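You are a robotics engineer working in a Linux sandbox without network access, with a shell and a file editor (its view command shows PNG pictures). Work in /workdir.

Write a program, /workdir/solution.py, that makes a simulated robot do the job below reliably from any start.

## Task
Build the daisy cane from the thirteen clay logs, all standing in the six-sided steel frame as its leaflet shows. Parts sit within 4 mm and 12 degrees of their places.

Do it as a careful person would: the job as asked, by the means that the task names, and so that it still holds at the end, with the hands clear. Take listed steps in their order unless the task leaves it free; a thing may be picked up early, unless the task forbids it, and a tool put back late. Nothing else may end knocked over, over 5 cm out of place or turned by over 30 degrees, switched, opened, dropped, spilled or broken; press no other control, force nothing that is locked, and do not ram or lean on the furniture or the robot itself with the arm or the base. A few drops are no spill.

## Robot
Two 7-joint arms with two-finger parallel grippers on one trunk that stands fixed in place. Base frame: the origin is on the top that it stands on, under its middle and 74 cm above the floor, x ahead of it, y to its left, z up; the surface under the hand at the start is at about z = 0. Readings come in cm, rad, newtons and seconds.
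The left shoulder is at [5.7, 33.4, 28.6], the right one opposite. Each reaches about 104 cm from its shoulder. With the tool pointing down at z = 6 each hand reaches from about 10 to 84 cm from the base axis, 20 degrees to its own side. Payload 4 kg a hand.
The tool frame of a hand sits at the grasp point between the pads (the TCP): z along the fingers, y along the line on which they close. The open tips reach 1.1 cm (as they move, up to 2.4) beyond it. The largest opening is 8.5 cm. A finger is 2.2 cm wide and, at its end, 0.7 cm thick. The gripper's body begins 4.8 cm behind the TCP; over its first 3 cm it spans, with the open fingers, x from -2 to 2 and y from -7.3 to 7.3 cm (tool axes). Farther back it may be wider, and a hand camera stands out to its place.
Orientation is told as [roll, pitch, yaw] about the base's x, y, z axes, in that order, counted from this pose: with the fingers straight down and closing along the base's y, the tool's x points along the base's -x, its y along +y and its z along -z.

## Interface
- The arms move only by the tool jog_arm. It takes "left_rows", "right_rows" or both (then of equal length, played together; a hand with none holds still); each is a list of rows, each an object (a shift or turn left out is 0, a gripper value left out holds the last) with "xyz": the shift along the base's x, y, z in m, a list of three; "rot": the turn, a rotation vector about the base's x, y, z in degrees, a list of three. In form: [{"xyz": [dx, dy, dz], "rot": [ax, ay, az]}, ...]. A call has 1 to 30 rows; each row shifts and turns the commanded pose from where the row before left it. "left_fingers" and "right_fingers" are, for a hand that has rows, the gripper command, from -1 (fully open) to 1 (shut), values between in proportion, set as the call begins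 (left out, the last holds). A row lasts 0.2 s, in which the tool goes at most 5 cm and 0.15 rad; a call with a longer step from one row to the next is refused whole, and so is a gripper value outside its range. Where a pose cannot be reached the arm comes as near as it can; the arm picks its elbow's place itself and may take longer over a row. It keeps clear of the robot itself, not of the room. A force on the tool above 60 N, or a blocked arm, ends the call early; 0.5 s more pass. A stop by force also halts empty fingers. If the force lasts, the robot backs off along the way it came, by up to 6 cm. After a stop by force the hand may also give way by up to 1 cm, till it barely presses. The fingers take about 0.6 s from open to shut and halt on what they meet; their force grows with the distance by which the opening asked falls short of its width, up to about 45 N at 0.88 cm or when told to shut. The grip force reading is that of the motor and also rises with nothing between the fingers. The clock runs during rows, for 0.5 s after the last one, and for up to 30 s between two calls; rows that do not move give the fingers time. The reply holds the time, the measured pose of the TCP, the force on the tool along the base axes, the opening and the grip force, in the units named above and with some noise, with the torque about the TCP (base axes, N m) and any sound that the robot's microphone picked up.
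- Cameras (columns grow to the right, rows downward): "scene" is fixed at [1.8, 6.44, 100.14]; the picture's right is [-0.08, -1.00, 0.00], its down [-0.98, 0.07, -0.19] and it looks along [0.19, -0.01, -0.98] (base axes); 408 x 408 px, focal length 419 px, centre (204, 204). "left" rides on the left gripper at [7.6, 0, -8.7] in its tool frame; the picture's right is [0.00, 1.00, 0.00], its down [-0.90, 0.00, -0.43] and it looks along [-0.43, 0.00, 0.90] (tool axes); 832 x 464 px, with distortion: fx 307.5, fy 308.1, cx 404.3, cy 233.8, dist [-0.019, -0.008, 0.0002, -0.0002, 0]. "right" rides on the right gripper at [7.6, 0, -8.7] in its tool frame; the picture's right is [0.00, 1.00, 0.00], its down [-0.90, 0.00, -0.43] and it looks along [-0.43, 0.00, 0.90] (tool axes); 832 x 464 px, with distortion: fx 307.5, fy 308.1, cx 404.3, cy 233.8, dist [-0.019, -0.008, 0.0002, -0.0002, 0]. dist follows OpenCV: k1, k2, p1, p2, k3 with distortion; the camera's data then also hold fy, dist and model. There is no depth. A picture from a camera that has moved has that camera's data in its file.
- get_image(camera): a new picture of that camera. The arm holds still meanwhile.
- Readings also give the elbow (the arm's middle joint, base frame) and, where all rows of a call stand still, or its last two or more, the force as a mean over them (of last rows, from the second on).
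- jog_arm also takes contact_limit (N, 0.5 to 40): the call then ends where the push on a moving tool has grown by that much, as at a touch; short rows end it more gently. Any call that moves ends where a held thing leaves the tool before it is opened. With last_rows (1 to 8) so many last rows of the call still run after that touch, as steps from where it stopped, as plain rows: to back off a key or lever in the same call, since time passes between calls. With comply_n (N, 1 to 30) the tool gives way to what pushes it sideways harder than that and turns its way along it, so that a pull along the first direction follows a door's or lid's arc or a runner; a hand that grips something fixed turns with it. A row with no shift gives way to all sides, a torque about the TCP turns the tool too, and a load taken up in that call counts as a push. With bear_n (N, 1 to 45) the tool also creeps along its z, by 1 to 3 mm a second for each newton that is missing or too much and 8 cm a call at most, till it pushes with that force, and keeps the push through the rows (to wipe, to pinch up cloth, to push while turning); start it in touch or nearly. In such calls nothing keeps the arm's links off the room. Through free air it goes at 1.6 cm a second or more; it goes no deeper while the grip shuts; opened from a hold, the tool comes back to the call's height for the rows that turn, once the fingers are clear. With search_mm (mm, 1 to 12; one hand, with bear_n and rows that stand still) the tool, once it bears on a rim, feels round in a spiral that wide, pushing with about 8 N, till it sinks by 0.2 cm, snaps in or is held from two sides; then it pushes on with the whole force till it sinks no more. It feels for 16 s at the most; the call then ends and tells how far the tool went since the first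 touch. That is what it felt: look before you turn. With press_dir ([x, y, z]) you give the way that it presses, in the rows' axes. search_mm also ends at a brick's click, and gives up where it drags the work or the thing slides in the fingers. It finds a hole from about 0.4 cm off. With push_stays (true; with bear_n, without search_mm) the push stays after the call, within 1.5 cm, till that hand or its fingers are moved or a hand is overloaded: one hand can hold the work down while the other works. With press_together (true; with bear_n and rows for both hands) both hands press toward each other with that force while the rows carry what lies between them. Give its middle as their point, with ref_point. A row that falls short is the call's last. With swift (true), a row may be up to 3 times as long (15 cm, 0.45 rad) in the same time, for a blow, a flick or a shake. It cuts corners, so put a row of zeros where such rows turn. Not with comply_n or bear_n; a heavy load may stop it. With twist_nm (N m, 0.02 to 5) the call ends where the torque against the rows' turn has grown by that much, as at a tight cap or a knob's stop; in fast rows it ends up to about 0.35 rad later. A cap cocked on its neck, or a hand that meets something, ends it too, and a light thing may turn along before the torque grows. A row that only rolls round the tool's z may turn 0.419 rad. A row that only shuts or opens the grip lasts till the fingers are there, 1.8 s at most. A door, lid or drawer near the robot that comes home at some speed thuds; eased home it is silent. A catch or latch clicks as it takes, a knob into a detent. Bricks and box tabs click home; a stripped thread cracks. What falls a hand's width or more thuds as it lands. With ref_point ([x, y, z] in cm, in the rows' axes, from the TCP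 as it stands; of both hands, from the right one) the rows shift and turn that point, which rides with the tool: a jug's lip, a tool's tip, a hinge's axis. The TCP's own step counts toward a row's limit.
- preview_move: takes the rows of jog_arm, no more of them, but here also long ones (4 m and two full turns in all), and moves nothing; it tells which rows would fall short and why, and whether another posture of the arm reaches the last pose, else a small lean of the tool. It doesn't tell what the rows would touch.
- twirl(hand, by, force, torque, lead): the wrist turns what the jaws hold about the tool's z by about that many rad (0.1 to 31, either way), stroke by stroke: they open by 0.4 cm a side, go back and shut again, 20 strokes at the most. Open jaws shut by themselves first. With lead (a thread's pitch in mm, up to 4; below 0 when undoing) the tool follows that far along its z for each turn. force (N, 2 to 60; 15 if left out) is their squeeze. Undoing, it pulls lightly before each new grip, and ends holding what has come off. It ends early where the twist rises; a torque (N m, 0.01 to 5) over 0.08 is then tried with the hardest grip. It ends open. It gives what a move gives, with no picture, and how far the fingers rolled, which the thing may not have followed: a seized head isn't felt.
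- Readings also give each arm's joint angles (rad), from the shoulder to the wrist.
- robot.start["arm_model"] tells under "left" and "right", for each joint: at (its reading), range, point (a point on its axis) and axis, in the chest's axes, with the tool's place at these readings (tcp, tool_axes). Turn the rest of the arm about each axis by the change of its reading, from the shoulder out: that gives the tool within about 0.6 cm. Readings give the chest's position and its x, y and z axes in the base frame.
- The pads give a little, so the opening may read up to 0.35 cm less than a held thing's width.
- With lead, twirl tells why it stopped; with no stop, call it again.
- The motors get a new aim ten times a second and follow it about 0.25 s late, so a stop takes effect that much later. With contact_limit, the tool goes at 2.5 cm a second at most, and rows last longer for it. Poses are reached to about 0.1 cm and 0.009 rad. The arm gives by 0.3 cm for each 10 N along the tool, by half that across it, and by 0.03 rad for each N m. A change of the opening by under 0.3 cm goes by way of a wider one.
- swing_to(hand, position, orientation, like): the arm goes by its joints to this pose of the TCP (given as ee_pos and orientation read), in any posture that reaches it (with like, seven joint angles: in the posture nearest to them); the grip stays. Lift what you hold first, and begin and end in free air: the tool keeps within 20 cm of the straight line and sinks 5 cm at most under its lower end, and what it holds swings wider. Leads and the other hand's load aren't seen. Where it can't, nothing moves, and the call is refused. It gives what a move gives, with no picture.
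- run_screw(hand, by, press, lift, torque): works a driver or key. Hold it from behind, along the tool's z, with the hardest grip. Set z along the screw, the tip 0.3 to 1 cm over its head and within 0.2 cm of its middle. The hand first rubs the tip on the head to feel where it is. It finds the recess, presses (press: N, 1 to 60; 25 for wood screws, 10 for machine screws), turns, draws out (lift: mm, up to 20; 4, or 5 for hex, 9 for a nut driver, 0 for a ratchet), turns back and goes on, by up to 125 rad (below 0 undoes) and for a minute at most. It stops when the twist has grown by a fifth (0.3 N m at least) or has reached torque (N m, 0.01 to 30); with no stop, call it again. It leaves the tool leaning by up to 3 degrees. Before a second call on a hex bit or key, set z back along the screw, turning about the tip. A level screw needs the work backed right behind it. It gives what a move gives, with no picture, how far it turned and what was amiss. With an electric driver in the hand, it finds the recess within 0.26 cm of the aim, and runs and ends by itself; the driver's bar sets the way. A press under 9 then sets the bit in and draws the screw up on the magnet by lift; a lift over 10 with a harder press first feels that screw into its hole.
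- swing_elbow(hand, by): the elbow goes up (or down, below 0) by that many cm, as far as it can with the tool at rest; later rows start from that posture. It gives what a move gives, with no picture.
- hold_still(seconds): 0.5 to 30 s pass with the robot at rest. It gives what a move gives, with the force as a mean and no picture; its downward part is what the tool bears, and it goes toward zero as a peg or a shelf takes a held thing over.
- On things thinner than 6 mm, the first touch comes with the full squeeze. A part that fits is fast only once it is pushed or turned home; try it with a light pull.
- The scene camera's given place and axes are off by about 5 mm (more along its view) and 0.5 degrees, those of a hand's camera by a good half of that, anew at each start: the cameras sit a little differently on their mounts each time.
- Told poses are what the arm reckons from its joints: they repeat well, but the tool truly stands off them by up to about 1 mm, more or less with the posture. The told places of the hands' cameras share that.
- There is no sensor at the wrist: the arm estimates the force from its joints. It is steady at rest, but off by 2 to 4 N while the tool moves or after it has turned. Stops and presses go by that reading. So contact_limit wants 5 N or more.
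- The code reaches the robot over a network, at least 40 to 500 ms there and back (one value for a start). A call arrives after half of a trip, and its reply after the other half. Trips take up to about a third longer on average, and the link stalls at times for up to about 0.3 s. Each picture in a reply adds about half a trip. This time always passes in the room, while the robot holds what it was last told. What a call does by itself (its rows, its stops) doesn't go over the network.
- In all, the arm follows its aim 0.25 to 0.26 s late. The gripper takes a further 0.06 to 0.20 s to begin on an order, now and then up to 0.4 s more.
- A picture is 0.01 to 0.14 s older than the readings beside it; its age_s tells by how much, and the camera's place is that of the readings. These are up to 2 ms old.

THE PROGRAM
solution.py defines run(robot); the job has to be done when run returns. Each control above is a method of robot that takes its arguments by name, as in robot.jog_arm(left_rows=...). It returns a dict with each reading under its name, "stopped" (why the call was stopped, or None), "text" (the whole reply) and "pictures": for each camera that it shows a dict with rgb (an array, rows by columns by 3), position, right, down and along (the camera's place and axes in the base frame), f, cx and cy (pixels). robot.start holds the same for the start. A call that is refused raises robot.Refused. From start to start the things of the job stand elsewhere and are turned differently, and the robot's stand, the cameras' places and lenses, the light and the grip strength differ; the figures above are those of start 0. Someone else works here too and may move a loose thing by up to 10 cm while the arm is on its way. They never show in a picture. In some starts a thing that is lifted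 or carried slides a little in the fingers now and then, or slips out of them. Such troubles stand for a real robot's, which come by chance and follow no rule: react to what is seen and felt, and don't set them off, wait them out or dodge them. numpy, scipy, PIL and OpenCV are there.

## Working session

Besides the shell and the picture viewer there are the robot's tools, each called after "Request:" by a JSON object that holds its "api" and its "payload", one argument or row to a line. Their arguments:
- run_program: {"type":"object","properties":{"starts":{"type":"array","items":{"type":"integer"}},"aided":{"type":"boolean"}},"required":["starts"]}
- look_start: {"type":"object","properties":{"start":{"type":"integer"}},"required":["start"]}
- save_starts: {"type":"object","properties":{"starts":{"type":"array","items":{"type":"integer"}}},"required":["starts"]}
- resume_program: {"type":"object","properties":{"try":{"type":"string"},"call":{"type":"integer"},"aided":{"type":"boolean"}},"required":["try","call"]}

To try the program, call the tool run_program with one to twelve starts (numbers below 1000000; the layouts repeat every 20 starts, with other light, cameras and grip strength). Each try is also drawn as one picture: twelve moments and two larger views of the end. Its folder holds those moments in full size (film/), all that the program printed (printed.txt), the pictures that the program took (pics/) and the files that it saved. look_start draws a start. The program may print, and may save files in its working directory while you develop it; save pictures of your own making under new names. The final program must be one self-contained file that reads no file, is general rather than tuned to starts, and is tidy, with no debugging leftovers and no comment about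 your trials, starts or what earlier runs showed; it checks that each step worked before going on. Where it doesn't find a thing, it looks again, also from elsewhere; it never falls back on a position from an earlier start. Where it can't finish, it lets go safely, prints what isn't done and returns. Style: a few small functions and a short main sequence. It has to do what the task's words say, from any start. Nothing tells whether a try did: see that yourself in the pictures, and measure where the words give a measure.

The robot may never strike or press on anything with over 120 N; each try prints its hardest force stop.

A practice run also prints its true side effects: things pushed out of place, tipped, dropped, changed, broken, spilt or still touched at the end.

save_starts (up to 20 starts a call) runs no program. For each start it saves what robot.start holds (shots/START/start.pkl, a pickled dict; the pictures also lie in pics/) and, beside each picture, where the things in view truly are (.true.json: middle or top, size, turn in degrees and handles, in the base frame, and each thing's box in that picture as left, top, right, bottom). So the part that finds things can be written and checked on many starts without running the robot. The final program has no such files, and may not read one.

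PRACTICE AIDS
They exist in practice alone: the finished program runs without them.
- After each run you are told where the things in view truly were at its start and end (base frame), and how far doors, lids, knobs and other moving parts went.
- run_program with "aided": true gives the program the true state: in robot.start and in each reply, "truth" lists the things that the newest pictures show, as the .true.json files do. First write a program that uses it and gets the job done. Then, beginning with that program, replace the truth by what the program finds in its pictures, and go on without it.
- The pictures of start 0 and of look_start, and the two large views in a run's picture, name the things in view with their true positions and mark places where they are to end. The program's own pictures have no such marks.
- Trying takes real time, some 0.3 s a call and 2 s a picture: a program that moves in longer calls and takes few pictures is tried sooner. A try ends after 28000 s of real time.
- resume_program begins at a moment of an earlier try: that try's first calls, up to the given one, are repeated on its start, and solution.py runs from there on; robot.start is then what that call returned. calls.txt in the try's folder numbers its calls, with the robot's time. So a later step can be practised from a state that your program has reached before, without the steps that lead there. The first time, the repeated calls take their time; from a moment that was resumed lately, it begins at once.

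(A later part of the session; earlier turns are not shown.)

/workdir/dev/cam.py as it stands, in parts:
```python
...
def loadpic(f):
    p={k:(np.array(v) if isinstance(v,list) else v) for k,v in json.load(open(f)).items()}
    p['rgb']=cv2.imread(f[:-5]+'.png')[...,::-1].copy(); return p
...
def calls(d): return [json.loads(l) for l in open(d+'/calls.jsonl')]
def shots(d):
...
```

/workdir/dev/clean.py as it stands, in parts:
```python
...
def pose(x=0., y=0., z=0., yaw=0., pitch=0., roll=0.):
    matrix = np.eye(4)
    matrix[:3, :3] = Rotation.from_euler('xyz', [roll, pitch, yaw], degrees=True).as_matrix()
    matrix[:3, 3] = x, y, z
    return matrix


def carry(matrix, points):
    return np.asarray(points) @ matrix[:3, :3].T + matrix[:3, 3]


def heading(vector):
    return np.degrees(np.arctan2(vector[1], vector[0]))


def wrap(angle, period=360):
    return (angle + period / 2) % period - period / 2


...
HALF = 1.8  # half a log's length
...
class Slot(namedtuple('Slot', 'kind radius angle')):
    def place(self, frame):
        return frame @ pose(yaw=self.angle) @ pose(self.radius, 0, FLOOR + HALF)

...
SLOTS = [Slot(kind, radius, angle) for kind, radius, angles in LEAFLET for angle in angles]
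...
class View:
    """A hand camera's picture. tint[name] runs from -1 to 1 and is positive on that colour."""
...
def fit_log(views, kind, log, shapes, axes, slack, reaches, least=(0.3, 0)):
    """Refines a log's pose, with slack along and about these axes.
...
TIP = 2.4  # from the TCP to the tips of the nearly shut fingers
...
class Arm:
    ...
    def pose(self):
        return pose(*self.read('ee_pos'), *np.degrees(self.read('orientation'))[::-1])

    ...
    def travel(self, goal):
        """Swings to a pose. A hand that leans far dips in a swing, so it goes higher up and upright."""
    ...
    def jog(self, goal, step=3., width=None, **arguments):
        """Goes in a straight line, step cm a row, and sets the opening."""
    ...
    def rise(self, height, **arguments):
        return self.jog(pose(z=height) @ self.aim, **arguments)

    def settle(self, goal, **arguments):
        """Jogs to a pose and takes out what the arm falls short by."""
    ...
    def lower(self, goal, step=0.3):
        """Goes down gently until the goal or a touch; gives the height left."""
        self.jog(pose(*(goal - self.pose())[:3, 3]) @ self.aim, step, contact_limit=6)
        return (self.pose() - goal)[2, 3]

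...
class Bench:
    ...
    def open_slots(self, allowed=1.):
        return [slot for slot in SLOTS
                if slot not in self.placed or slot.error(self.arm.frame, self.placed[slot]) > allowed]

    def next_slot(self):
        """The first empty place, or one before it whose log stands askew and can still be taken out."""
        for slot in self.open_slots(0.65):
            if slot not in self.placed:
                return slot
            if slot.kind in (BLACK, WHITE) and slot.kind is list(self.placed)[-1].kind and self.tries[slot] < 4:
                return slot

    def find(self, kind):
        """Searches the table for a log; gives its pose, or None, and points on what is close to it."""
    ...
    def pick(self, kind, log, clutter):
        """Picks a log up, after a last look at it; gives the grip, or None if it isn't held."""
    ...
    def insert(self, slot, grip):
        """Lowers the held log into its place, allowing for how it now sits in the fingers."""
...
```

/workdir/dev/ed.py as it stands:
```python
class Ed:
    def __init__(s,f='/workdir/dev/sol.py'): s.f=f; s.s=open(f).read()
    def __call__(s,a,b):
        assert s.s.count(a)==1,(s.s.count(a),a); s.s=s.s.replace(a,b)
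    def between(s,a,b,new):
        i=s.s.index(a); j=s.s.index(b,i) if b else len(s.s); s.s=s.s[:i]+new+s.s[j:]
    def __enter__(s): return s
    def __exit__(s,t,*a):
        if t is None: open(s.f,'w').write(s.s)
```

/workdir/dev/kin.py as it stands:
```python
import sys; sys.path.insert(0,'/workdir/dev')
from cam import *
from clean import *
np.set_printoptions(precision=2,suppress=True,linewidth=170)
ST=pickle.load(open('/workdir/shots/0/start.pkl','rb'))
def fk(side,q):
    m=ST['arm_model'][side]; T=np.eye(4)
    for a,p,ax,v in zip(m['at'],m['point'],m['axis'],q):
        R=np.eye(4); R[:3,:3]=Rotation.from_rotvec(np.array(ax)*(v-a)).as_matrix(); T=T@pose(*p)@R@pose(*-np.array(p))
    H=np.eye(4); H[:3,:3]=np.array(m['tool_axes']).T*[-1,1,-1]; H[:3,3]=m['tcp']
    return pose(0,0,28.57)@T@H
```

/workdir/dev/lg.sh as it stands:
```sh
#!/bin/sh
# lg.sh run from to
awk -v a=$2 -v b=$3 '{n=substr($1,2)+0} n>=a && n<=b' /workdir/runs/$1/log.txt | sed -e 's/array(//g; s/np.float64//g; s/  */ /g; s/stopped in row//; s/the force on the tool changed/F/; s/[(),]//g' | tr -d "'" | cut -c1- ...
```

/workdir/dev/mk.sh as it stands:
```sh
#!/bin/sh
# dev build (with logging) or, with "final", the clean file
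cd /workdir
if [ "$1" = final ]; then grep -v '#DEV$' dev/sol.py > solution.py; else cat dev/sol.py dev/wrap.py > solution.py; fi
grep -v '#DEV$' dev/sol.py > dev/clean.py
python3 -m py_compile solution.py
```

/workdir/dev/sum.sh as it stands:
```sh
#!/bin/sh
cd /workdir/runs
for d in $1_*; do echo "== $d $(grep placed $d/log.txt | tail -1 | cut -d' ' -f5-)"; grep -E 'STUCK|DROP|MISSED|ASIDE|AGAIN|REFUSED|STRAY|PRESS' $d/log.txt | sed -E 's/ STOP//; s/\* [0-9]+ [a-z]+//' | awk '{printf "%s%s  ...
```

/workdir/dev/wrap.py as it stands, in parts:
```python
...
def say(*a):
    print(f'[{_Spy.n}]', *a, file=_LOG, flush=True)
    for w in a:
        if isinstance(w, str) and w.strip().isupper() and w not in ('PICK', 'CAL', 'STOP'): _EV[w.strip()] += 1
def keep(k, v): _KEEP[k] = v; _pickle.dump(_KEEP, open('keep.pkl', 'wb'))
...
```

```bash
cd /workdir && export PYTHONPATH=dev:$PYTHONPATH OMP_NUM_THREADS=1 && cat > dev/ins.py <<'E'
import sys; sys.path.insert(0,'/workdir/dev')
from kin import *
def inspections(runs,every=1):
    for d in sorted(sum([glob.glob(f'/workdir/runs/{r}*') for r in runs],[])):
        K=pickle.load(open(d+'/keep.pkl','rb')); S=[s for s in shots(d) if s['tag']==['inspect']]
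        for a,b in list(zip(S[::2],S[1::2]))[::-1][::every]:
            frame,mount=K[a['side']]; F=pose(*frame[:2,3].round()); T={}
            for s in SLOTS:
                L=[t for t in b['truth'] if s.kind.name in t['name'] and 'log' in t['name'] and norm(t['centre']-s.place(F)[:3,3])<1.2]
                if L: T[s]=frame@inv(F)@pose(*L[0]['centre'],L[0]['yaw'])
            yield d[14:],b['n'],[View(loadpic(s['file']),mount) for s in (a,b)],frame,T,b['truth']
if __name__=='__main__':
  res={}
  for d,n,views,frame,T,_ in inspections(sys.argv[1:],3):
    for name,slack in (('z.1',[.3,.3,.1,10]),('z.3',[.3,.3,.3,10]),('tight',[.15,.15,.2,6])):
        for s in T:
            P=s.place(frame); log=fit_log(views,s.kind,P,[(s.kind.top,1)],P,slack,(20,5,3),(.3,.35))
            if log is None: print('absent',name,d,n,s.kind.name,s.angle); continue
            e=[*carry(inv(T[s]),log[:3,3]),wrap(heading((inv(T[s])@log)[:,0]),s.kind.period)]
            res.setdefault((s.kind.name,name),[]).append(e)
            if norm(e[:2])>.22: print(name,d,n,s.kind.name,s.angle,np.array(e))
  for k,v in sorted(res.items()): v=np.array(v); print(k,len(v),v.mean(0),v.std(0),abs(v).max(0))
E
time python3 dev/ins.py 017
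```

```text
z.1 017_start21 464 black 150 [ 0.06  0.37  0.05 -0.9 ]
z.1 017_start23 470 black -90 [-0.13  0.23 -0.02  0.73]
z.3 017_start23 470 black -90 [-0.13  0.25 -0.03  0.3 ]
z.3 017_start23 470 black 150 [-0.02 -0.22  0.38 -3.24]
z.1 017_start27 449 black -150 [-0.15  0.17  0.   -0.76]
z.3 017_start27 449 black -150 [-0.12  0.28  0.18 -4.8 ]
tight 017_start27 449 black -150 [-0.15  0.17  0.01 -0.51]
z.3 017_start31 366 black 150 [ 0.09 -0.26  0.09 -2.51]
('black', 'tight') 285 [-0.02 -0.01  0.09  0.33] [0.05 0.06 0.11 1.57] [0.18 0.21 0.61 6.81]
('black', 'z.1') 285 [-0.02 -0.01  0.06  0.32] [0.05 0.06 0.07 1.69] [0.15 0.37 0.29 7.08]
('black', 'z.3') 285 [-0.02 -0.01  0.1   0.2 ] [0.05 0.07 0.11 1.53] [0.18 0.28 0.63 6.05]
('pink', 'tight') 50 [ 0.01 -0.    0.05 -0.18] [0.04 0.04 0.05 0.43] [0.1  0.1  0.14 1.28]
('pink', 'z.1') 50 [ 0.01 -0.    0.05 -0.14] [0.04 0.04 0.04 0.47] [0.09 0.1  0.12 1.05]
('pink', 'z.3') 50 [ 0.01 -0.    0.05 -0.12] [0.05 0.04 0.05 0.43] [0.11 0.1  0.14 1.07]
('white', 'tight') 88 [ 0.   -0.    0.07 -0.19] [0.04 0.04 0.04 0.44] [0.1  0.12 0.15 1.1 ]
('white', 'z.1') 88 [ 0.01 -0.    0.06 -0.14] [0.04 0.04 0.03 0.46] [0.09 0.11 0.13 1.28]
('white', 'z.3') 88 [ 0.   -0.    0.07 -0.2 ] [0.04 0.04 0.04 0.43] [0.1  0.12 0.14 1.45]
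('yellow', 'tight') 12 [-0.01 -0.    0.   -1.06] [0.06 0.06 0.06 2.86] [0.12 0.11 0.13 4.98]
('yellow', 'z.1') 12 [-0.01 -0.01 -0.01  0.55] [0.06 0.06 0.04 3.08] [0.13 0.11 0.09 4.97]
('yellow', 'z.3') 12 [-0.01 -0.01 -0.02 -1.78] [0.06 0.06 0.05 2.52] [0.13 0.11 0.12 4.93]
real	1m2.123s
user	1m1.642s
sys	0m0.256s
```

```bash
cd /workdir && export PYTHONPATH=dev:$PYTHONPATH OMP_NUM_THREADS=1 && python3 - <<'E'
from ed import Ed
with Ed() as e:
    e("return max(norm(off[:2, 3]) / 0.4,","return max(norm(off[:3, 3]) / 0.4,")
    e("""            place = slot.place(arm.frame)
            log = fit_log(views, slot.kind, place, [(slot.kind.top, 1)], place, [.3, .3, .1, 10], (20, 5, 3), (.3, .35))
""","""            place, slack = slot.place(arm.frame), [.15, .15, .04, 6] if slot.kind is BLACK else [.3, .3, .3, 10]
            log = fit_log(views, slot.kind, place, [(slot.kind.top, 1)], place, slack, (20, 5, 3), (.3, .35))
""")
    e.between("    def next_slot(self):","    def find(",'''    def next_slot(self):
        """The first empty place, or one before it whose log stands askew and can still be put right."""
        enclosed = any(slot.kind is not BLACK for slot in self.placed)
        for slot in self.open_slots(0.6):
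            if slot not in self.placed or self.tries[slot] < 5 and not (slot.kind is BLACK and enclosed):
                return slot

''')
    e.between("    def fill(self, slot):","        if grip and not grip.regrips:",'''    def straighten(self, slot):
        """Presses the shut fingertips on a log that stands askew, and so seats, turns and slides it."""
        arm, place, log = self.arm, slot.place(self.arm.frame), self.placed[slot]
        log = pose(*log[:2, 3], place[2, 3], heading(log[:, 0]))
        hand = log @ pose(-0.1, 0, HALF + TIP)
        if arm.travel(pose(z=5) @ hand) and arm.settle(pose(z=1.5) @ hand, width=0):
            if arm.lower(pose(z=-0.25) @ hand, 0.1) < 0.5:
                arm.jog(place @ inv(log) @ arm.aim)
        arm.rise(4)

    def fill(self, slot):
        """One try at a place. A log that lies, or is held awkwardly, is first stood up beside the frame."""
        self.tries[slot] += 1
        say('*', SLOTS.index(slot), slot.kind.name, 'AGAIN' * (slot in self.placed))  #DEV
        if slot not in self.placed:
            grip = self.pick(slot.kind, *self.find(slot.kind))
        elif slot.kind is BLACK:
            others = [carry(log, BLACK.top) for other, log in self.placed.items() if other != slot]
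            grip = self.pick(BLACK, self.placed[slot], others)
        else:
            grip = self.straighten(slot)
''')
E
for a in 20:253 22:284 25:300 28:191 28:472 29:92; do r=017_start${a%:*}; n=${a#*:}; echo "-- $r"; dev/lg.sh $r $((n-12)) $((n+8)) | grep -vE 'short|STUCK|fit pick|way'; done; dev/lg.sh 017_start22 308 316; dev/lg.sh 017_start26 357 365;  dev/lg.sh 017_start30 450 459
```

```text
-- 017_start20
[246] grip 650.4 [ 0.03 -0.04 -2.91] tilt 0 w 2.75 20.1
[247] lift 652.1 [-0.  0.04 -2.91] tilt 0 w 2.75 19.9
[251] fit insert 0.71 0.84 [-0.02 -0.01 -0.1 ] 0 4
[251] over 658.4 [ 0.04 0.03 -2.91] tilt 4 w 2.75 19.5 est [ 0.03 0.01 -3.01] [1.3 0. ]
[253] STOP jog_arm [lower insert fill]  15 left hand: F None [34.14 7.23 6.75]
[259] fit insert 0.73 0.85 [ 0.01 -0.04 -0.07] 0 4
[259] over 669.1 [ 0.  0.03 -2.98] tilt 4 w 2.75 19.7 est [ 0.03 0.01 -3.04] [1.3 0. ]
-- 017_start22
[276] grip 675.5 [-0.17 0.02 -2.89] tilt 0 w 2.72 15.7
[277] lift 677.1 [-0.16 0.  -2.91] tilt 0 w 2.72 16.1
[281] fit insert 0.7 0.84 [ 0.06 0.06 -0.08] -1 4
[281] over 688.4 [ 0.05 -0.02 -2.92] tilt 4 w 2.75 16.0 est [-0.04 -0.04 -2.99] [2.9 0.1]
[284] STOP jog_arm [lower insert fill]  14 right hand: the force on the tool change None [34.61 7.95 6.79]
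[290] fit insert 0.72 0.82 [ 0.01 0.06 -0.05] -1 4
[290] over 698.9 [ 0.01 -0.02 -2.94] tilt 4 w 2.75 16.3 est [-0.03 -0.07 -3. ] [3.2 0.1]
-- 017_start25
[293] grip 748.2 [-0.09 -0.08 -2.92] tilt 0 w 2.75 14.6
[294] lift 749.9 [ 0.01 -0.08 -2.9 ] tilt 0 w 2.75 14.6
[298] fit insert 0.74 0.89 [-0.02 -0.02 -0.06] 1 4
[298] over 765.5 [ 0.08 -0.04 -2.91] tilt 4 w 2.75 14.6 est [ 0.06 -0.05 -2.97] [0.6 0.1]
[300] STOP jog_arm [lower insert fill]  14 left hand: F None [29.1 17.3 6.82]
[306] fit insert 0.75 0.88 [ 0.05 -0.01 -0.04] 1 4
[306] over 775.6 [ 0.05 -0.03 -2.95] tilt 4 w 2.75 14.7 est [ 0.09 -0.02 -2.99] [0.8 0.1]
[308] down 781.3 [ 0.14 -0.08 -2.87] tilt 4 w 2.75 14.5
-- 017_start28
[183] grip 485.3 [ 0.02 0.04 -2.7 ] tilt 0 w 1.48 24.0
[184] lift 487.1 [-0.22 0.01 -2.76] tilt 2 w 1.48 23.6
[188] fit insert 0.57 0.75 [ 0.11 -0.1  -0.25] -1 2
[188] over 497.3 [-0.14 0.02 -2.81] tilt 2 w 1.48 23.2 est [-0.04 0.12 -3.06] [-0.5 0. ]
[191] STOP jog_arm [lower insert fill]  16 right hand: the force on the tool change None [29.97 6.73 6.55]
[197] fit insert 0.57 0.76 [ 0.1  -0.09 -0.27] 0 2
[197] over 510.1 [-0.17 0.  -2.78] tilt 2 w 1.48 23.9 est [-0.07 0.1 -3.05] [-0. -0.]
-- 017_start28
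[462] grip 1150.1 [ 0.15 -0.07 -3.22] tilt 0 w 1.8 19.4
[463] lift 1151.9 [ 0.15 -0.03 -3.28] tilt 0 w 1.8 19.5
[467] fit insert 0.82 0.7 [ 0.11 0.04 -0.01] 0 0
[467] over 1156.6 [ 0.12 -0.  -3.24] tilt 0 w 1.8 19.5 est [ 0. 0.02 -3.25] [-0.5 -0.1]
[472] STOP jog_arm [lower insert fill]  6 right hand: F None [33.04 5.07 9.35]
[478] fit insert 0.81 0.67 [0.16 0.08 0.06] 0 1
[478] over 1169.6 [ 0.19 0.02 -3.27] tilt 1 w 1.8 19.6 est [ 0.01 0.03 -3.21] [-0.6 0. ]
-- 017_start29
[84] grip 276.9 [ 0.11 0.04 -2.65] tilt 0 w 1.48 24.8
[85] lift 278.5 [ 0.12 0.02 -2.65] tilt 0 w 1.48 24.8
[89] fit insert 0.62 0.93 [-0.08 0.1  -0.14] 0 0
[89] over 286.8 [ 0.01 -0.08 -2.59] tilt 0 w 1.48 24.3 est [ 0.12 -0. -2.73] [ 0.6 -0.1]
[92] STOP jog_arm [lower insert fill]  16 left hand: F None [35.87 -1.88 6.29]
[98] fit insert 0.6 0.92 [-0.06 0.1  -0.17] 0 0
[98] over 298.1 [ 0.02 -0.05 -2.64] tilt 0 w 1.48 24.0 est [ 0.12 0.01 -2.81] [ 1.1 -0.1]
[308] fit recognise 0.95 0.87 [0.02 0.07 0. ] 0 0
[308] PICK white [47.8 -9.4 1.8] [-25 0 0]
[308] way right 0 -0.1 [65 0 0] 2.76
[315] fit pick 0.02 -0.98 [-5.79 4.63 0. ] -1 0
[315] MISSED False
[360] fit recognise 0.94 0.51 [-0.02 -0.  0. ] 1 0
[360] PICK pink [37.2 3.2 1.8] [-103 0 0]
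[360] way left 0 -0.5 [47 0 0] 2.15
[364] fit pick 0.0 -1.0 [-1.55 6.7  0. ] 2 0
[364] MISSED False
[454] fit recognise 0.93 0.68 [-0.08 0.03 0. ] 2 0
[454] PICK yellow [19.7 -0.1 1.8] [0 0 0]
[454] way right 0 -0.7 [90 0 0] 1.79
[458] fit pick 0.0 -0.97 [-5.58 7.13 0. ] -5 0
[458] MISSED False
```

```bash
cd /workdir && ls runs/013_start2; grep -n "Kind('" runs/013_start2/*.py 2>/dev/null | head -3; dev/sum.sh 013 | grep -c STUCK; python3 - <<'E'
import json,glob
for d in sorted(glob.glob('/workdir/runs/01[2367]_*')):
    C=[json.loads(l) for l in open(d+'/calls.jsonl')]
    for a,c in zip(C,C[1:]):
        if c['stopped'] and c['stack'][2:4]==['lower','insert']:
            t=min([t for t in c['truth'] if 'log' in t['name']],key=lambda t:sum((x-y)**2 for x,y in zip(t['centre'],c['state']['ee_pos'])))
            if t['centre'][2]>2.85: print(d[14:],c['n'],c['stopped'][15:18],c['stopped'][55:100],a['state'].get('contact_force'),c['state']['contact_force'],c['state']['ee_pos'],t['name'][:5],t['centre'],t['tilt'])
E
```

```text
calls.jsonl
calls.txt
film
film.png
fits.jsonl
keep.pkl
log.txt
pics
printed.txt
solution.py
85:    Kind('black', RHOMB, 180, (60, 120, 240, 300), 1.5, pose(-.5, 0, 4.5), pose(z=.03)),
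86:    Kind('white', PETAL, 360, (90, 270), 1.3, pose(-.1, 0, 4.5, 0, 4), pose(.1, 0, .1, 0, 4)),
87:    Kind('pink', PETAL, 360, (30, 150, 210, 330), 0.95, pose(z=4.5), pose(z=1.07)),
2
012_start16 97 15  anged by as much as was asked; the commanded  [-0.2, 0.6, -1.6] [-1.0, -0.3, -0.8] [36.07, -6.87, 6.42] black [36.0, -6.8, 3.7] 1
013_start13 164 15  anged by as much as was asked; the commanded  [3.2, -1.1, 0.3] [-2.9, 0.3, 1.3] [25.0, 3.33, 6.44] black [25.0, 3.1, 3.7] 1
013_start13 268 14  hanged by as much as was asked; the commanded [0.3, -0.2, -1.5] [0.4, -1.2, 1.1] [29.0, 7.34, 6.81] white [29.0, 7.1, 4.0] 4
013_start14 66 16  anged by as much as was asked; the commanded  [0.6, 2.9, -3.6] [-1.7, -2.4, 2.6] [36.04, -13.16, 5.67] black [36.0, -13.2, 2.9] 0
013_start19 100 15  anged by as much as was asked; the commanded  [0.4, 0.1, -1.1] [-1.2, 0.6, 1.8] [36.03, 3.13, 6.51] black [36.0, 3.1, 3.7] 0
013_start19 111 15  anged by as much as was asked; the commanded  [-0.4, -0.4, 0.7] [0.3, 0.0, 0.8] [35.98, 3.09, 6.46] black [36.0, 3.2, 3.7] 0
016_start10 710 7 ( nged by as much as was asked; the commanded p [0.3, 1.5, 0.5] [-1.5, -1.4, -0.2] [32.99, -5.02, 9.35] round [33.0, -5.1, 6.0] 0
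017_start20 253 15  anged by as much as was asked; the commanded  [-3.6, -0.7, 0.6] [1.3, 1.2, -2.7] [34.14, 7.23, 6.75] white [34.1, 7.0, 3.8] 4
017_start22 284 14  hanged by as much as was asked; the commanded [-5.3, 0.3, -4.1] [0.4, -0.6, 1.6] [34.61, 7.95, 6.79] white [34.3, 8.1, 3.9] 4
017_start25 300 14  anged by as much as was asked; the commanded  [0.0, 0.7, -0.7] [-1.4, 0.6, -0.7] [29.1, 17.3, 6.82] white [29.1, 17.0, 3.9] 4
017_start28 191 16  hanged by as much as was asked; the commanded [-0.4, -2.6, 1.1] [3.1, 0.5, -0.1] [29.97, 6.73, 6.55] black [30.0, 6.9, 3.7] 2
017_start28 472 6 ( anged by as much as was asked; the commanded  [-1.5, -0.5, -0.5] [0.6, 0.0, 0.6] [33.04, 5.07, 9.35] round [32.9, 5.0, 6.1] 0
017_start29 92 16  anged by as much as was asked; the commanded  [-1.9, 0.8, 0.0] [-0.1, 1.2, -0.3] [35.87, -1.88, 6.29] black [35.9, -1.9, 3.7] 0
```

```bash
cd /workdir && export PYTHONPATH=dev:$PYTHONPATH OMP_NUM_THREADS=1 && python3 - <<'E'
from ed import Ed
with Ed() as e:
    e("pose(-.35, 0, 4.5, 0, 4)","pose(.05, 0, 4.5, 0, 4)")
E
dev/mk.sh
```

```text
(no output)
```

Request:
{"api": "run_program", "payload": {
  "starts": [32,33,34,35,36,37,38,39,40,41,42,43],
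  "aided": true
}}

```text
start 32: the program ran to its end; ended at 1239 s after 536 calls; force stops 0; side effects: none; picture: runs/019_start32/film.png
truly, at the start (base frame, cm): black filler log middle [12.2, 5.0, 1.8], turned 173.0 degrees; black filler log middle [40.4, 12.2, 1.8], turned 1.0 degrees; black filler log middle [10.8, -19.3, 1.8], turned 13.0 degrees; black filler log middle [16.4, 8.2, 1.8], turned 6.0 degrees; black filler log middle [30.7, -10.7, 1.8], turned 67.0 degrees; black filler log middle [35.0, 14.7, 1.8], turned 34.0 degrees; white petal log middle [16.6, 15.2, 1.8], turned 154.0 degrees; pink petal log middle [37.8, 1.3, 1.8], turned -58.0 degrees; white petal log middle [28.4, 23.4, 1.8], turned 81.0 degrees; pink petal log middle [16.7, -26.3, 1.8], turned 99.0 degrees; white petal log middle [18.9, -12.6, 1.8], turned -161.0 degrees; pink petal log middle [43.4, -19.8, 1.8], turned 165.0 degrees; round yellow log middle [32.8, -32.3, 1.8], turned 170.0 degrees; cane leaflet middle [57.3, 4.5, 13.3], turned -89.0 degrees; steel cane frame middle [28.0, 0.0, 1.1], turned -90.0 degrees
truly, at the end (base frame, cm): black filler log middle [25.0, -1.8, 2.7], turned 30.0 degrees; black filler log middle [25.0, 1.8, 2.7], turned -30.0 degrees; black filler log middle [28.0, 3.5, 2.7], turned 91.0 degrees; black filler log middle [31.0, -1.5, 2.7], turned -29.0 degrees; black filler log middle [31.0, 1.7, 2.7], turned -150.0 degrees; black filler log middle [28.0, -3.5, 2.7], turned 90.0 degrees; white petal log middle [29.2, -2.0, 2.7], turned -60.0 degrees; pink petal log middle [30.3, 0.1, 2.7], turned 1.0 degrees; white petal log middle [25.6, 0.1, 2.7], turned -178.0 degrees; pink petal log middle [26.8, -2.0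, 2.7], turned -120.0 degrees; white petal log middle [29.2, 2.2, 2.7], turned 60.0 degrees; pink petal log middle [26.8, 2.1, 2.7], turned 119.0 degrees; round yellow log middle [28.0, 0.0, 2.7], turned 168.0 degrees
The cane is built.
{'AGAIN': 5}

start 33: the program ran to its end; ended at 1183 s after 538 calls; force stops 0; side effects: none; picture: runs/019_start33/film.png
truly, at the start (base frame, cm): black filler log middle [20.6, -13.2, 1.8], turned -156.0 degrees; black filler log middle [15.1, -4.4, 1.8], turned 35.0 degrees; black filler log middle [25.6, -14.2, 1.8], turned 26.0 degrees; black filler log middle [35.7, -18.5, 1.8], turned 131.0 degrees; black filler log middle [13.4, 15.8, 1.8], turned -40.0 degrees; white petal log middle [38.1, 26.4, 1.8], turned -149.0 degrees; pink petal log middle [23.4, -19.5, 1.8], turned 169.0 degrees; white petal log middle [38.2, 10.8, 1.8], turned 175.0 degrees; pink petal log middle [31.9, 20.1, 1.8], turned -121.0 degrees; white petal log middle [20.8, 15.1, 1.8], turned -109.0 degrees; pink petal log middle [18.1, 5.6, 1.8], turned 116.0 degrees; round yellow log middle [41.1, -3.8, 1.8], turned -135.0 degrees; cane leaflet middle [56.9, 0.3, 13.3], turned -89.0 degrees; sign post middle [37.0, 51.3, 11.2], turned -90.0 degrees; steel cane frame middle [28.0, 5.0, 1.1], turned -90.0 degrees; sign post middle [37.0, 55.7, 11.2], turned -90.0 degrees
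truly, at the end (base frame, cm): black filler log middle [28.0, 8.5, 2.7], turned -90.0 degrees; black filler log middle [25.0, 3.3, 2.7], turned 29.0 degrees; black filler log middle [31.1, 6.8, 2.7], turned 31.0 degrees; black filler log middle [28.0, 1.5, 2.7], turned 90.0 degrees; black filler log middle [25.0, 6.9, 2.7], turned 149.0 degrees; black filler log middle [31.1, 3.2, 2.7], turned -30.0 degrees; white petal log middle [25.6, 5.1, 2.7], turned -179.0 degrees; pink petal log middle [30.3, 5.0, 2.7], turned 0.0 degrees; white petal log middle [29.2, 7.2, 2.7], turned 60.0 degrees; pink petal log middle [26.8, 2.9, 2.7], turned -120.0 degrees; white petal log middle [29.2, 2.9, 2.7], turned -58.0 degrees; pink petal log middle [26.9, 7.0, 2.7], turned 121.0 degrees; round yellow log middle [28.0, 5.0, 2.7], turned -136.0 degrees
The cane is built.
{'REFUSED': 3, 'ASIDE': 1, 'MISSED': 1, 'AGAIN': 2}

start 34: the program ran to its end; ended at 1339 s after 515 calls; force stops 0; side effects: none; picture: runs/019_start34/film.png
truly, at the start (base frame, cm): black filler log middle [44.3, 3.7, 1.8], turned 162.0 degrees; black filler log middle [35.3, -33.6, 1.8], turned -119.0 degrees; black filler log middle [43.3, -37.1, 1.8], turned -54.0 degrees; black filler log middle [46.0, -18.9, 1.8], turned -73.0 degrees; black filler log middle [43.4, -49.4, 1.8], turned 17.0 degrees; black filler log middle [24.2, -21.9, 1.8], turned -152.0 degrees; white petal log middle [30.2, 10.3, 1.8], turned 139.0 degrees; pink petal log middle [27.0, -37.4, 1.8], turned -152.0 degrees; white petal log middle [41.7, -2.2, 1.8], turned -44.0 degrees; pink petal log middle [44.0, -9.8, 1.8], turned 139.0 degrees; white petal log middle [28.6, -27.0, 1.8], turned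 126.0 degrees; pink petal log middle [40.5, -26.2, 1.8], turned 131.0 degrees; round yellow log middle [24.4, -11.4, 1.8], turned 18.0 degrees; cane leaflet middle [62.5, -13.3, 13.3], turned -90.0 degrees; sign post middle [42.0, 31.3, 11.2], turned -90.0 degrees; steel cane frame middle [33.0, -15.0, 1.1], turned -90.0 degrees
truly, at the end (base frame, cm): black filler log middle [30.0, -16.8, 2.7], turned -149.0 degrees; black filler log middle [33.0, -18.5, 2.7], turned 91.0 degrees; black filler log middle [29.9, -13.2, 2.7], turned -31.0 degrees; black filler log middle [36.0, -16.6, 2.7], turned -31.0 degrees; black filler log middle [32.9, -11.6, 2.7], turned -89.0 degrees; black filler log middle [36.1, -13.2, 2.7], turned -150.0 degrees; white petal log middle [30.6, -15.0, 2.7], turned -178.0 degrees; pink petal log middle [35.2, -15.0, 2.7], turned 1.0 degrees; white petal log middle [34.2, -17.1, 2.7], turned -61.0 degrees; pink petal log middle [31.9, -17.1, 2.7], turned -120.0 degrees; white petal log middle [34.2, -12.9, 2.7], turned 61.0 degrees; pink petal log middle [31.7, -12.9, 2.7], turned 121.0 degrees; round yellow log middle [32.9, -15.1, 2.7], turned 21.0 degrees
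The cane is built.
{'ASIDE': 1, 'AGAIN': 1}

start 35: the program ran to its end; ended at 1141 s after 567 calls; force stops 0; side effects: none; picture: runs/019_start35/film.png
truly, at the start (base frame, cm): black filler log middle [29.9, 33.3, 1.8], turned -36.0 degrees; black filler log middle [28.2, -1.4, 1.8], turned 4.0 degrees; black filler log middle [47.4, 12.5, 1.8], turned 98.0 degrees; black filler log middle [32.2, 0.0, 1.8], turned -46.0 degrees; black filler log middle [13.0, 3.0, 1.8], turned 68.0 degrees; black filler log middle [45.2, 23.3, 1.8], turned -56.0 degrees; white petal log middle [30.9, 27.6, 1.8], turned -29.0 degrees; pink petal log middle [32.5, -6.2, 1.8], turned -88.0 degrees; white petal log middle [16.3, 28.0, 1.8], turned -70.0 degrees; pink petal log middle [48.3, -7.3, 1.8], turned 18.0 degrees; white petal log middle [17.8, 14.0, 1.8], turned -148.0 degrees; pink petal log middle [23.0, -4.1, 1.8], turned -179.0 degrees; round yellow log middle [43.2, 13.7, 1.8], turned -99.0 degrees; sign post middle [42.0, 56.3, 11.2], turned -90.0 degrees; sign post middle [42.0, 60.7, 11.2], turned -90.0 degrees; cane leaflet middle [62.8, 9.9, 13.3], turned -89.0 degrees
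truly, at the end (base frame, cm): black filler log middle [32.9, 13.5, 2.7], turned 91.0 degrees; black filler log middle [36.0, 8.2, 2.7], turned 150.0 degrees; black filler log middle [33.0, 6.5, 2.7], turned 91.0 degrees; black filler log middle [36.0, 11.8, 2.7], turned -150.0 degrees; black filler log middle [29.9, 11.8, 2.7], turned -31.0 degrees; black filler log middle [29.9, 8.2, 2.7], turned -149.0 degrees; white petal log middle [34.2, 7.9, 2.7], turned -58.0 degrees; pink petal log middle [31.9, 7.8, 2.7], turned -120.0 degrees; white petal log middle [30.6, 10.0, 2.7], turned -179.0 degrees; pink petal log middle [31.8, 12.1, 2.7], turned 120.0 degrees; white petal log middle [34.2, 12.1, 2.7], turned 61.0 degrees; pink petal log middle [35.3, 10.0, 2.7], turned 5.0 degrees; round yellow log middle [33.0, 10.0, 2.7], turned -102.0 degrees
The cane is built.
{'ASIDE': 1, 'AGAIN': 4, 'MISSED': 1}

start 36: the program ran to its end; ended at 1103 s after 457 calls; force stops 0; side effects: none; picture: runs/019_start36/film.png
truly, at the start (base frame, cm): black filler log middle [43.9, -18.0, 1.8], turned -84.0 degrees; black filler log middle [35.0, 16.9, 1.8], turned -135.0 degrees; black filler log middle [31.1, -28.7, 1.8], turned 9.0 degrees; black filler log middle [41.0, -36.2, 1.8], turned -90.0 degrees; black filler log middle [28.4, 9.6, 1.8], turned 20.0 degrees; black filler log middle [44.9, 7.9, 1.8], turned -119.0 degrees; white petal log middle [46.7, 3.0, 1.8], turned -70.0 degrees; pink petal log middle [33.4, -21.3, 1.8], turned 113.0 degrees; white petal log middle [16.0, 1.2, 1.8], turned -179.0 degrees; pink petal log middle [21.8, -9.8, 1.8], turned 39.0 degrees; white petal log middle [10.8, 0.1, 1.8], turned 62.0 degrees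; pink petal log middle [38.2, -22.7, 1.8], turned -93.0 degrees; round yellow log middle [47.3, -11.4, 1.8], turned -24.0 degrees; cane leaflet middle [61.6, -7.8, 13.3], turned -91.0 degrees; slotted rail middle [35.5, 25.5, 1.0], turned 0.0 degrees; steel cane frame middle [33.0, -5.0, 1.1], turned -90.0 degrees
truly, at the end (base frame, cm): black filler log middle [36.1, -6.8, 2.7], turned -29.0 degrees; black filler log middle [29.9, -6.8, 2.7], turned -151.0 degrees; black filler log middle [29.9, -3.2, 2.7], turned 149.0 degrees; black filler log middle [33.0, -1.6, 2.7], turned -91.0 degrees; black filler log middle [36.1, -3.3, 2.7], turned -151.0 degrees; black filler log middle [33.0, -8.6, 2.7], turned -90.0 degrees; white petal log middle [34.3, -3.0, 2.7], turned 62.0 degrees; pink petal log middle [31.9, -7.0, 2.7], turned -120.0 degrees; white petal log middle [34.2, -7.1, 2.7], turned -59.0 degrees; pink petal log middle [31.8, -2.9, 2.7], turned 121.0 degrees; white petal log middle [30.5, -5.0, 2.7], turned -178.0 degrees; pink petal log middle [35.3, -5.1, 2.7], turned 2.0 degrees; round yellow log middle [33.0, -5.0, 2.7], turned -25.0 degrees
The cane is built.
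{}

start 37: the program ran to its end; ended at 1025 s after 456 calls; force stops 0; side effects: none; picture: runs/019_start37/film.png
truly, at the start (base frame, cm): black filler log middle [18.1, 17.2, 1.8], turned -6.0 degrees; black filler log middle [34.9, 22.0, 1.8], turned -19.0 degrees; black filler log middle [19.4, 3.6, 1.8], turned 135.0 degrees; black filler log middle [44.5, -7.9, 1.8], turned -28.0 degrees; black filler log middle [42.3, 5.7, 1.8], turned -44.0 degrees; black filler log middle [13.1, 11.2, 1.8], turned -82.0 degrees; white petal log middle [25.2, 9.8, 1.8], turned -31.0 degrees; pink petal log middle [18.0, -17.1, 1.8], turned 53.0 degrees; white petal log middle [44.6, 12.2, 1.8], turned 53.0 degrees; pink petal log middle [28.8, -14.1, 1.8], turned 5.0 degrees; white petal log middle [14.2, 0.5, 1.8], turned -44.0 degrees; pink petal log middle [36.8, -14.3, 1.8], turned -135.0 degrees; round yellow log middle [9.5, 6.6, 1.8], turned 66.0 degrees; cane leaflet middle [57.4, 0.0, 13.3], turned -90.0 degrees; steel cane frame middle [28.0, 0.0, 1.1], turned -90.0 degrees; sign post middle [37.0, 46.3, 11.2], turned -90.0 degrees
truly, at the end (base frame, cm): black filler log middle [25.0, 1.7, 2.7], turned -30.0 degrees; black filler log middle [28.0, 3.4, 2.7], turned 89.0 degrees; black filler log middle [31.1, 1.7, 2.7], turned -149.0 degrees; black filler log middle [25.0, -1.8, 2.7], turned 30.0 degrees; black filler log middle [31.0, -1.7, 2.7], turned -30.0 degrees; black filler log middle [28.0, -3.6, 2.7], turned -90.0 degrees; white petal log middle [29.2, 2.0, 2.7], turned 62.0 degrees; pink petal log middle [30.4, 0.0, 2.7], turned 0.0 degrees; white petal log middle [25.6, 0.0, 2.7], turned -179.0 degrees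; pink petal log middle [26.7, -2.1, 2.7], turned -118.0 degrees; white petal log middle [29.2, -2.2, 2.7], turned -59.0 degrees; pink petal log middle [26.9, 2.0, 2.7], turned 122.0 degrees; round yellow log middle [28.1, -0.1, 2.7], turned 67.0 degrees
The cane is built.
{}

start 38: the program ran to its end; ended at 1053 s after 470 calls; force stops 0; side effects: none; picture: runs/019_start38/film.png
truly, at the start (base frame, cm): black filler log middle [20.5, 23.9, 1.8], turned 15.0 degrees; black filler log middle [44.3, -2.2, 1.8], turned -81.0 degrees; black filler log middle [38.1, -2.0, 1.8], turned 85.0 degrees; black filler log middle [45.7, 13.7, 1.8], turned 153.0 degrees; black filler log middle [19.6, 19.4, 1.8], turned -120.0 degrees; white petal log middle [19.0, 12.9, 1.8], turned -120.0 degrees; pink petal log middle [16.4, -15.6, 1.8], turned 164.0 degrees; white petal log middle [19.8, 29.7, 1.8], turned 120.0 degrees; pink petal log middle [23.5, -11.0, 1.8], turned -79.0 degrees; white petal log middle [43.5, 33.1, 1.8], turned 170.0 degrees; pink petal log middle [21.5, 5.5, 1.8], turned -47.0 degrees; round yellow log middle [40.8, -7.1, 1.8], turned 139.0 degrees; cane leaflet middle [61.1, 9.0, 13.3], turned -88.0 degrees; steel cane frame middle [33.0, 10.0, 1.1], turned -90.0 degrees; slotted rail middle [35.5, 40.5, 1.0], turned 0.0 degrees; slotted rail middle [35.5, 45.4, 1.0], turned 0.0 degrees
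truly, at the end (base frame, cm): black filler log middle [29.9, 11.6, 2.7], turned -31.0 degrees; black filler log middle [29.9, 8.3, 2.7], turned -150.0 degrees; black filler log middle [33.0, 13.5, 2.7], turned 89.0 degrees; black filler log middle [36.0, 11.7, 2.7], turned -150.0 degrees; black filler log middle [36.0, 8.4, 2.7], turned -32.0 degrees; black filler log middle [33.0, 6.4, 2.7], turned -89.0 degrees; white petal log middle [34.1, 12.1, 2.7], turned 59.0 degrees; pink petal log middle [31.9, 7.9, 2.7], turned -119.0 degrees; white petal log middle [34.2, 7.9, 2.7], turned -59.0 degrees; pink petal log middle [35.3, 10.0, 2.7], turned -2.0 degrees; white petal log middle [30.6, 10.0, 2.7], turned -180.0 degrees; pink petal log middle [31.8, 12.1, 2.7], turned 121.0 degrees; round yellow log middle [33.0, 10.1, 2.7], turned 142.0 degrees
The cane is built.
{'AGAIN': 1, 'STUCK': 1}

start 39: the program ran to its end; ended at 993 s after 466 calls; force stops 0; side effects: none; picture: runs/019_start39/film.png
truly, at the start (base frame, cm): black filler log middle [45.5, 9.7, 1.8], turned -17.0 degrees; black filler log middle [13.2, -2.2, 1.8], turned -51.0 degrees; black filler log middle [20.7, -12.6, 1.8], turned -175.0 degrees; black filler log middle [37.1, -9.5, 1.8], turned -61.0 degrees; black filler log middle [43.3, 5.0, 1.8], turned -90.0 degrees; black filler log middle [48.2, 21.2, 1.8], turned 125.0 degrees; white petal log middle [28.9, -5.4, 1.8], turned -53.0 degrees; pink petal log middle [37.3, -28.1, 1.8], turned 113.0 degrees; white petal log middle [31.4, 15.6, 1.8], turned -36.0 degrees; pink petal log middle [30.7, -18.4, 1.8], turned -52.0 degrees; white petal log middle [19.4, 17.5, 1.8], turned 36.0 degrees; pink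 petal log middle [43.3, -2.1, 1.8], turned -131.0 degrees; round yellow log middle [29.8, -10.9, 1.8], turned 149.0 degrees; steel cane frame middle [33.0, 5.0, 1.1], turned -90.0 degrees; cane leaflet middle [62.6, 2.3, 13.3], turned -88.0 degrees; slotted rail middle [35.5, 35.5, 1.0], turned 0.0 degrees
truly, at the end (base frame, cm): black filler log middle [36.0, 3.3, 2.7], turned 151.0 degrees; black filler log middle [33.0, 1.5, 2.7], turned 91.0 degrees; black filler log middle [36.1, 6.7, 2.7], turned 30.0 degrees; black filler log middle [33.0, 8.5, 2.7], turned -90.0 degrees; white petal log middle [34.1, 2.9, 2.7], turned -60.0 degrees; pink petal log middle [31.8, 7.1, 2.7], turned 123.0 degrees; white petal log middle [34.2, 7.1, 2.7], turned 61.0 degrees; pink petal log middle [35.3, 5.0, 2.7], turned 1.0 degrees; pink petal log middle [31.8, 2.8, 2.7], turned -119.0 degrees; round yellow log middle [32.9, 5.1, 2.7], turned 148.0 degrees
The cane is built.
{'STUCK': 2}

start 40: the program ran to its end; ended at 1154 s after 499 calls; force stops 0; side effects: none; picture: runs/019_start40/film.png
truly, at the start (base frame, cm): black filler log middle [14.8, 12.5, 1.8], turned 71.0 degrees; black filler log middle [29.0, 27.5, 1.8], turned -113.0 degrees; black filler log middle [13.0, -12.2, 1.8], turned 126.0 degrees; black filler log middle [21.7, 18.9, 1.8], turned -118.0 degrees; black filler log middle [18.9, -17.0, 1.8], turned 53.0 degrees; black filler log middle [39.0, 27.0, 1.8], turned 153.0 degrees; white petal log middle [28.1, 18.4, 1.8], turned -139.0 degrees; pink petal log middle [35.1, -16.2, 1.8], turned 85.0 degrees; white petal log middle [40.6, 15.8, 1.8], turned 133.0 degrees; pink petal log middle [35.1, -21.1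, 1.8], turned 22.0 degrees; white petal log middle [23.9, -6.6, 1.8], turned 105.0 degrees; pink petal log middle [33.2, -4.9, 1.8], turned -24.0 degrees; round yellow log middle [18.7, -2.0, 1.8], turned -14.0 degrees; sign post middle [42.0, 51.3, 11.2], turned -90.0 degrees; sign post middle [42.0, 55.7, 11.2], turned -90.0 degrees; stepped cheek middle [32.0, 51.3, 6.6], turned -90.0 degrees
truly, at the end (base frame, cm): black filler log middle [36.0, 3.2, 2.7], turned 148.0 degrees; black filler log middle [30.1, 3.2, 2.7], turned -150.0 degrees; black filler log middle [32.9, 8.4, 2.7], turned -91.0 degrees; black filler log middle [36.1, 6.8, 2.7], turned 30.0 degrees; black filler log middle [29.9, 6.8, 2.7], turned 150.0 degrees; black filler log middle [33.0, 1.5, 2.7], turned 91.0 degrees; white petal log middle [34.3, 2.9, 2.7], turned -61.0 degrees; pink petal log middle [35.3, 5.0, 2.7], turned -1.0 degrees; white petal log middle [34.2, 7.1, 2.7], turned 61.0 degrees; pink petal log middle [31.9, 2.9, 2.7], turned -121.0 degrees; white petal log middle [30.6, 5.0, 2.7], turned -179.0 degrees; pink petal log middle [31.8, 7.0, 2.7], turned 121.0 degrees; round yellow log middle [32.9, 4.9, 2.7], turned -16.0 degrees
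The cane is built.
{'STUCK': 1, 'AGAIN': 2}

start 41: the program ran to its end; ended at 1097 s after 457 calls; force stops 0; side effects: none; picture: runs/019_start41/film.png
truly, at the start (base frame, cm): black filler log middle [24.1, 18.4, 1.8], turned 76.0 degrees; black filler log middle [23.8, 22.8, 1.8], turned -120.0 degrees; black filler log middle [41.8, 3.4, 1.8], turned -22.0 degrees; black filler log middle [26.2, -14.6, 1.8], turned 89.0 degrees; black filler log middle [25.3, -11.0, 1.8], turned 70.0 degrees; black filler log middle [14.2, 7.6, 1.8], turned -143.0 degrees; white petal log middle [19.5, 6.4, 1.8], turned -13.0 degrees; pink petal log middle [25.5, -26.4, 1.8], turned 67.0 degrees; white petal log middle [37.4, 19.2, 1.8], turned -32.0 degrees; pink petal log middle [11.2, -3.0, 1.8], turned -113.0 degrees; white petal log middle [29.8, -5.1, 1.8], turned 174.0 degrees; pink petal log middle [37.5, 9.0, 1.8], turned 14.0 degrees; round yellow log middle [42.7, -3.3, 1.8], turned 7.0 degrees; cane leaflet middle [56.8, 8.6, 13.3], turned -90.0 degrees; steel cane frame middle [28.0, 5.0, 1.1], turned -90.0 degrees; slotted rail middle [30.5, 35.5, 1.0], turned 0.0 degrees
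truly, at the end (base frame, cm): black filler log middle [31.1, 6.6, 2.7], turned -149.0 degrees; black filler log middle [24.9, 6.8, 2.7], turned 151.0 degrees; black filler log middle [31.0, 3.2, 2.7], turned 151.0 degrees; black filler log middle [28.0, 8.5, 2.7], turned 88.0 degrees; black filler log middle [24.9, 3.2, 2.7], turned -151.0 degrees; black filler log middle [28.1, 1.5, 2.7], turned -91.0 degrees; white petal log middle [29.2, 7.0, 2.7], turned 62.0 degrees; pink petal log middle [30.3, 5.0, 2.7], turned 1.0 degrees; white petal log middle [25.6, 5.0, 2.7], turned -179.0 degrees; pink petal log middle [26.8, 7.1, 2.7], turned 119.0 degrees; white petal log middle [29.3, 2.9, 2.7], turned -59.0 degrees; pink petal log middle [26.8, 3.0, 2.7], turned -120.0 degrees; round yellow log middle [28.0, 5.0, 2.7], turned 13.0 degrees
The cane is built.
{}

start 42: the program ran to its end; ended at 1055 s after 451 calls; force stops 0; side effects: none; picture: runs/019_start42/film.png
truly, at the start (base frame, cm): black filler log middle [37.6, 19.3, 1.8], turned 31.0 degrees; black filler log middle [11.5, 16.9, 1.8], turned 115.0 degrees; black filler log middle [40.5, 27.4, 1.8], turned -13.0 degrees; black filler log middle [40.0, -8.3, 1.8], turned -160.0 degrees; black filler log middle [43.5, 18.3, 1.8], turned 167.0 degrees; black filler log middle [46.2, 13.7, 1.8], turned -141.0 degrees; white petal log middle [24.1, 27.8, 1.8], turned 133.0 degrees; pink petal log middle [36.1, 30.8, 1.8], turned 109.0 degrees; white petal log middle [30.5, -9.0, 1.8], turned 152.0 degrees; pink petal log middle [36.0, -3.5, 1.8], turned -107.0 degrees; white petal log middle [47.8, -9.5, 1.8], turned -25.0 degrees; pink petal log middle [17.5, 8.9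, 1.8], turned -72.0 degrees; round yellow log middle [41.2, 1.0, 1.8], turned -169.0 degrees; sign post middle [42.0, 56.3, 11.2], turned -90.0 degrees; sign post middle [42.0, 60.7, 11.2], turned -90.0 degrees; slotted rail middle [35.5, 40.5, 1.0], turned 0.0 degrees
truly, at the end (base frame, cm): black filler log middle [36.0, 11.7, 2.7], turned -149.0 degrees; black filler log middle [33.0, 13.5, 2.7], turned -92.0 degrees; black filler log middle [29.9, 8.3, 2.7], turned 28.0 degrees; black filler log middle [29.9, 11.8, 2.7], turned 150.0 degrees; black filler log middle [36.0, 8.3, 2.7], turned -30.0 degrees; black filler log middle [33.0, 6.5, 2.7], turned -90.0 degrees; white petal log middle [34.2, 7.9, 2.7], turned -59.0 degrees; pink petal log middle [35.3, 10.0, 2.7], turned 0.0 degrees; white petal log middle [34.1, 12.1, 2.7], turned 60.0 degrees; pink petal log middle [31.8, 12.1, 2.7], turned 120.0 degrees; white petal log middle [30.6, 10.1, 2.7], turned -178.0 degrees; pink petal log middle [31.8, 7.9, 2.7], turned -120.0 degrees; round yellow log middle [32.9, 10.0, 2.7], turned -164.0 degrees
The cane is built.
{}

start 43: the program ran to its end; ended at 1155 s after 462 calls; force stops 0; side effects: none; picture: runs/019_start43/film.png
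truly, at the start (base frame, cm): black filler log middle [14.3, -6.1, 1.8], turned -77.0 degrees; black filler log middle [28.2, 23.6, 1.8], turned -101.0 degrees; black filler log middle [23.5, -23.6, 1.8], turned -84.0 degrees; black filler log middle [45.4, -10.5, 1.8], turned -148.0 degrees; black filler log middle [22.0, 2.1, 1.8], turned -35.0 degrees; black filler log middle [24.1, 8.6, 1.8], turned 149.0 degrees; white petal log middle [44.3, 20.3, 1.8], turned -125.0 degrees; pink petal log middle [36.7, 22.4, 1.8], turned 104.0 degrees; white petal log middle [33.9, -10.0, 1.8], turned -153.0 degrees; pink petal log middle [32.8, 11.5, 1.8], turned 180.0 degrees; white petal log middle [18.4, 26.3, 1.8], turned 173.0 degrees; pink petal log middle [21.9, -34.2, 1.8], turned 174.0 degrees; round yellow log middle [41.7, 5.2, 1.8], turned -85.0 degrees; sign post middle [42.0, 46.3, 11.2], turned -90.0 degrees; sign post middle [42.0, 50.7, 11.2], turned -90.0 degrees; slotted rail middle [35.5, 30.5, 1.0], turned 0.0 degrees
truly, at the end (base frame, cm): black filler log middle [29.9, -1.7, 2.7], turned -151.0 degrees; black filler log middle [29.9, 1.8, 2.7], turned 149.0 degrees; black filler log middle [33.0, 3.5, 2.7], turned -92.0 degrees; black filler log middle [33.0, -3.6, 2.7], turned -89.0 degrees; black filler log middle [36.1, 1.8, 2.7], turned 31.0 degrees; black filler log middle [36.0, -1.8, 2.7], turned 150.0 degrees; white petal log middle [34.2, -2.1, 2.7], turned -58.0 degrees; pink petal log middle [35.3, 0.0, 2.7], turned 0.0 degrees; white petal log middle [34.2, 2.0, 2.7], turned 62.0 degrees; pink petal log middle [31.8, 2.1, 2.7], turned 120.0 degrees; white petal log middle [30.6, 0.0, 2.7], turned -179.0 degrees; pink petal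 log middle [31.8, -2.1, 2.7], turned -119.0 degrees; round yellow log middle [33.0, 0.0, 2.7], turned -80.0 degrees
The cane is built.
{}
```

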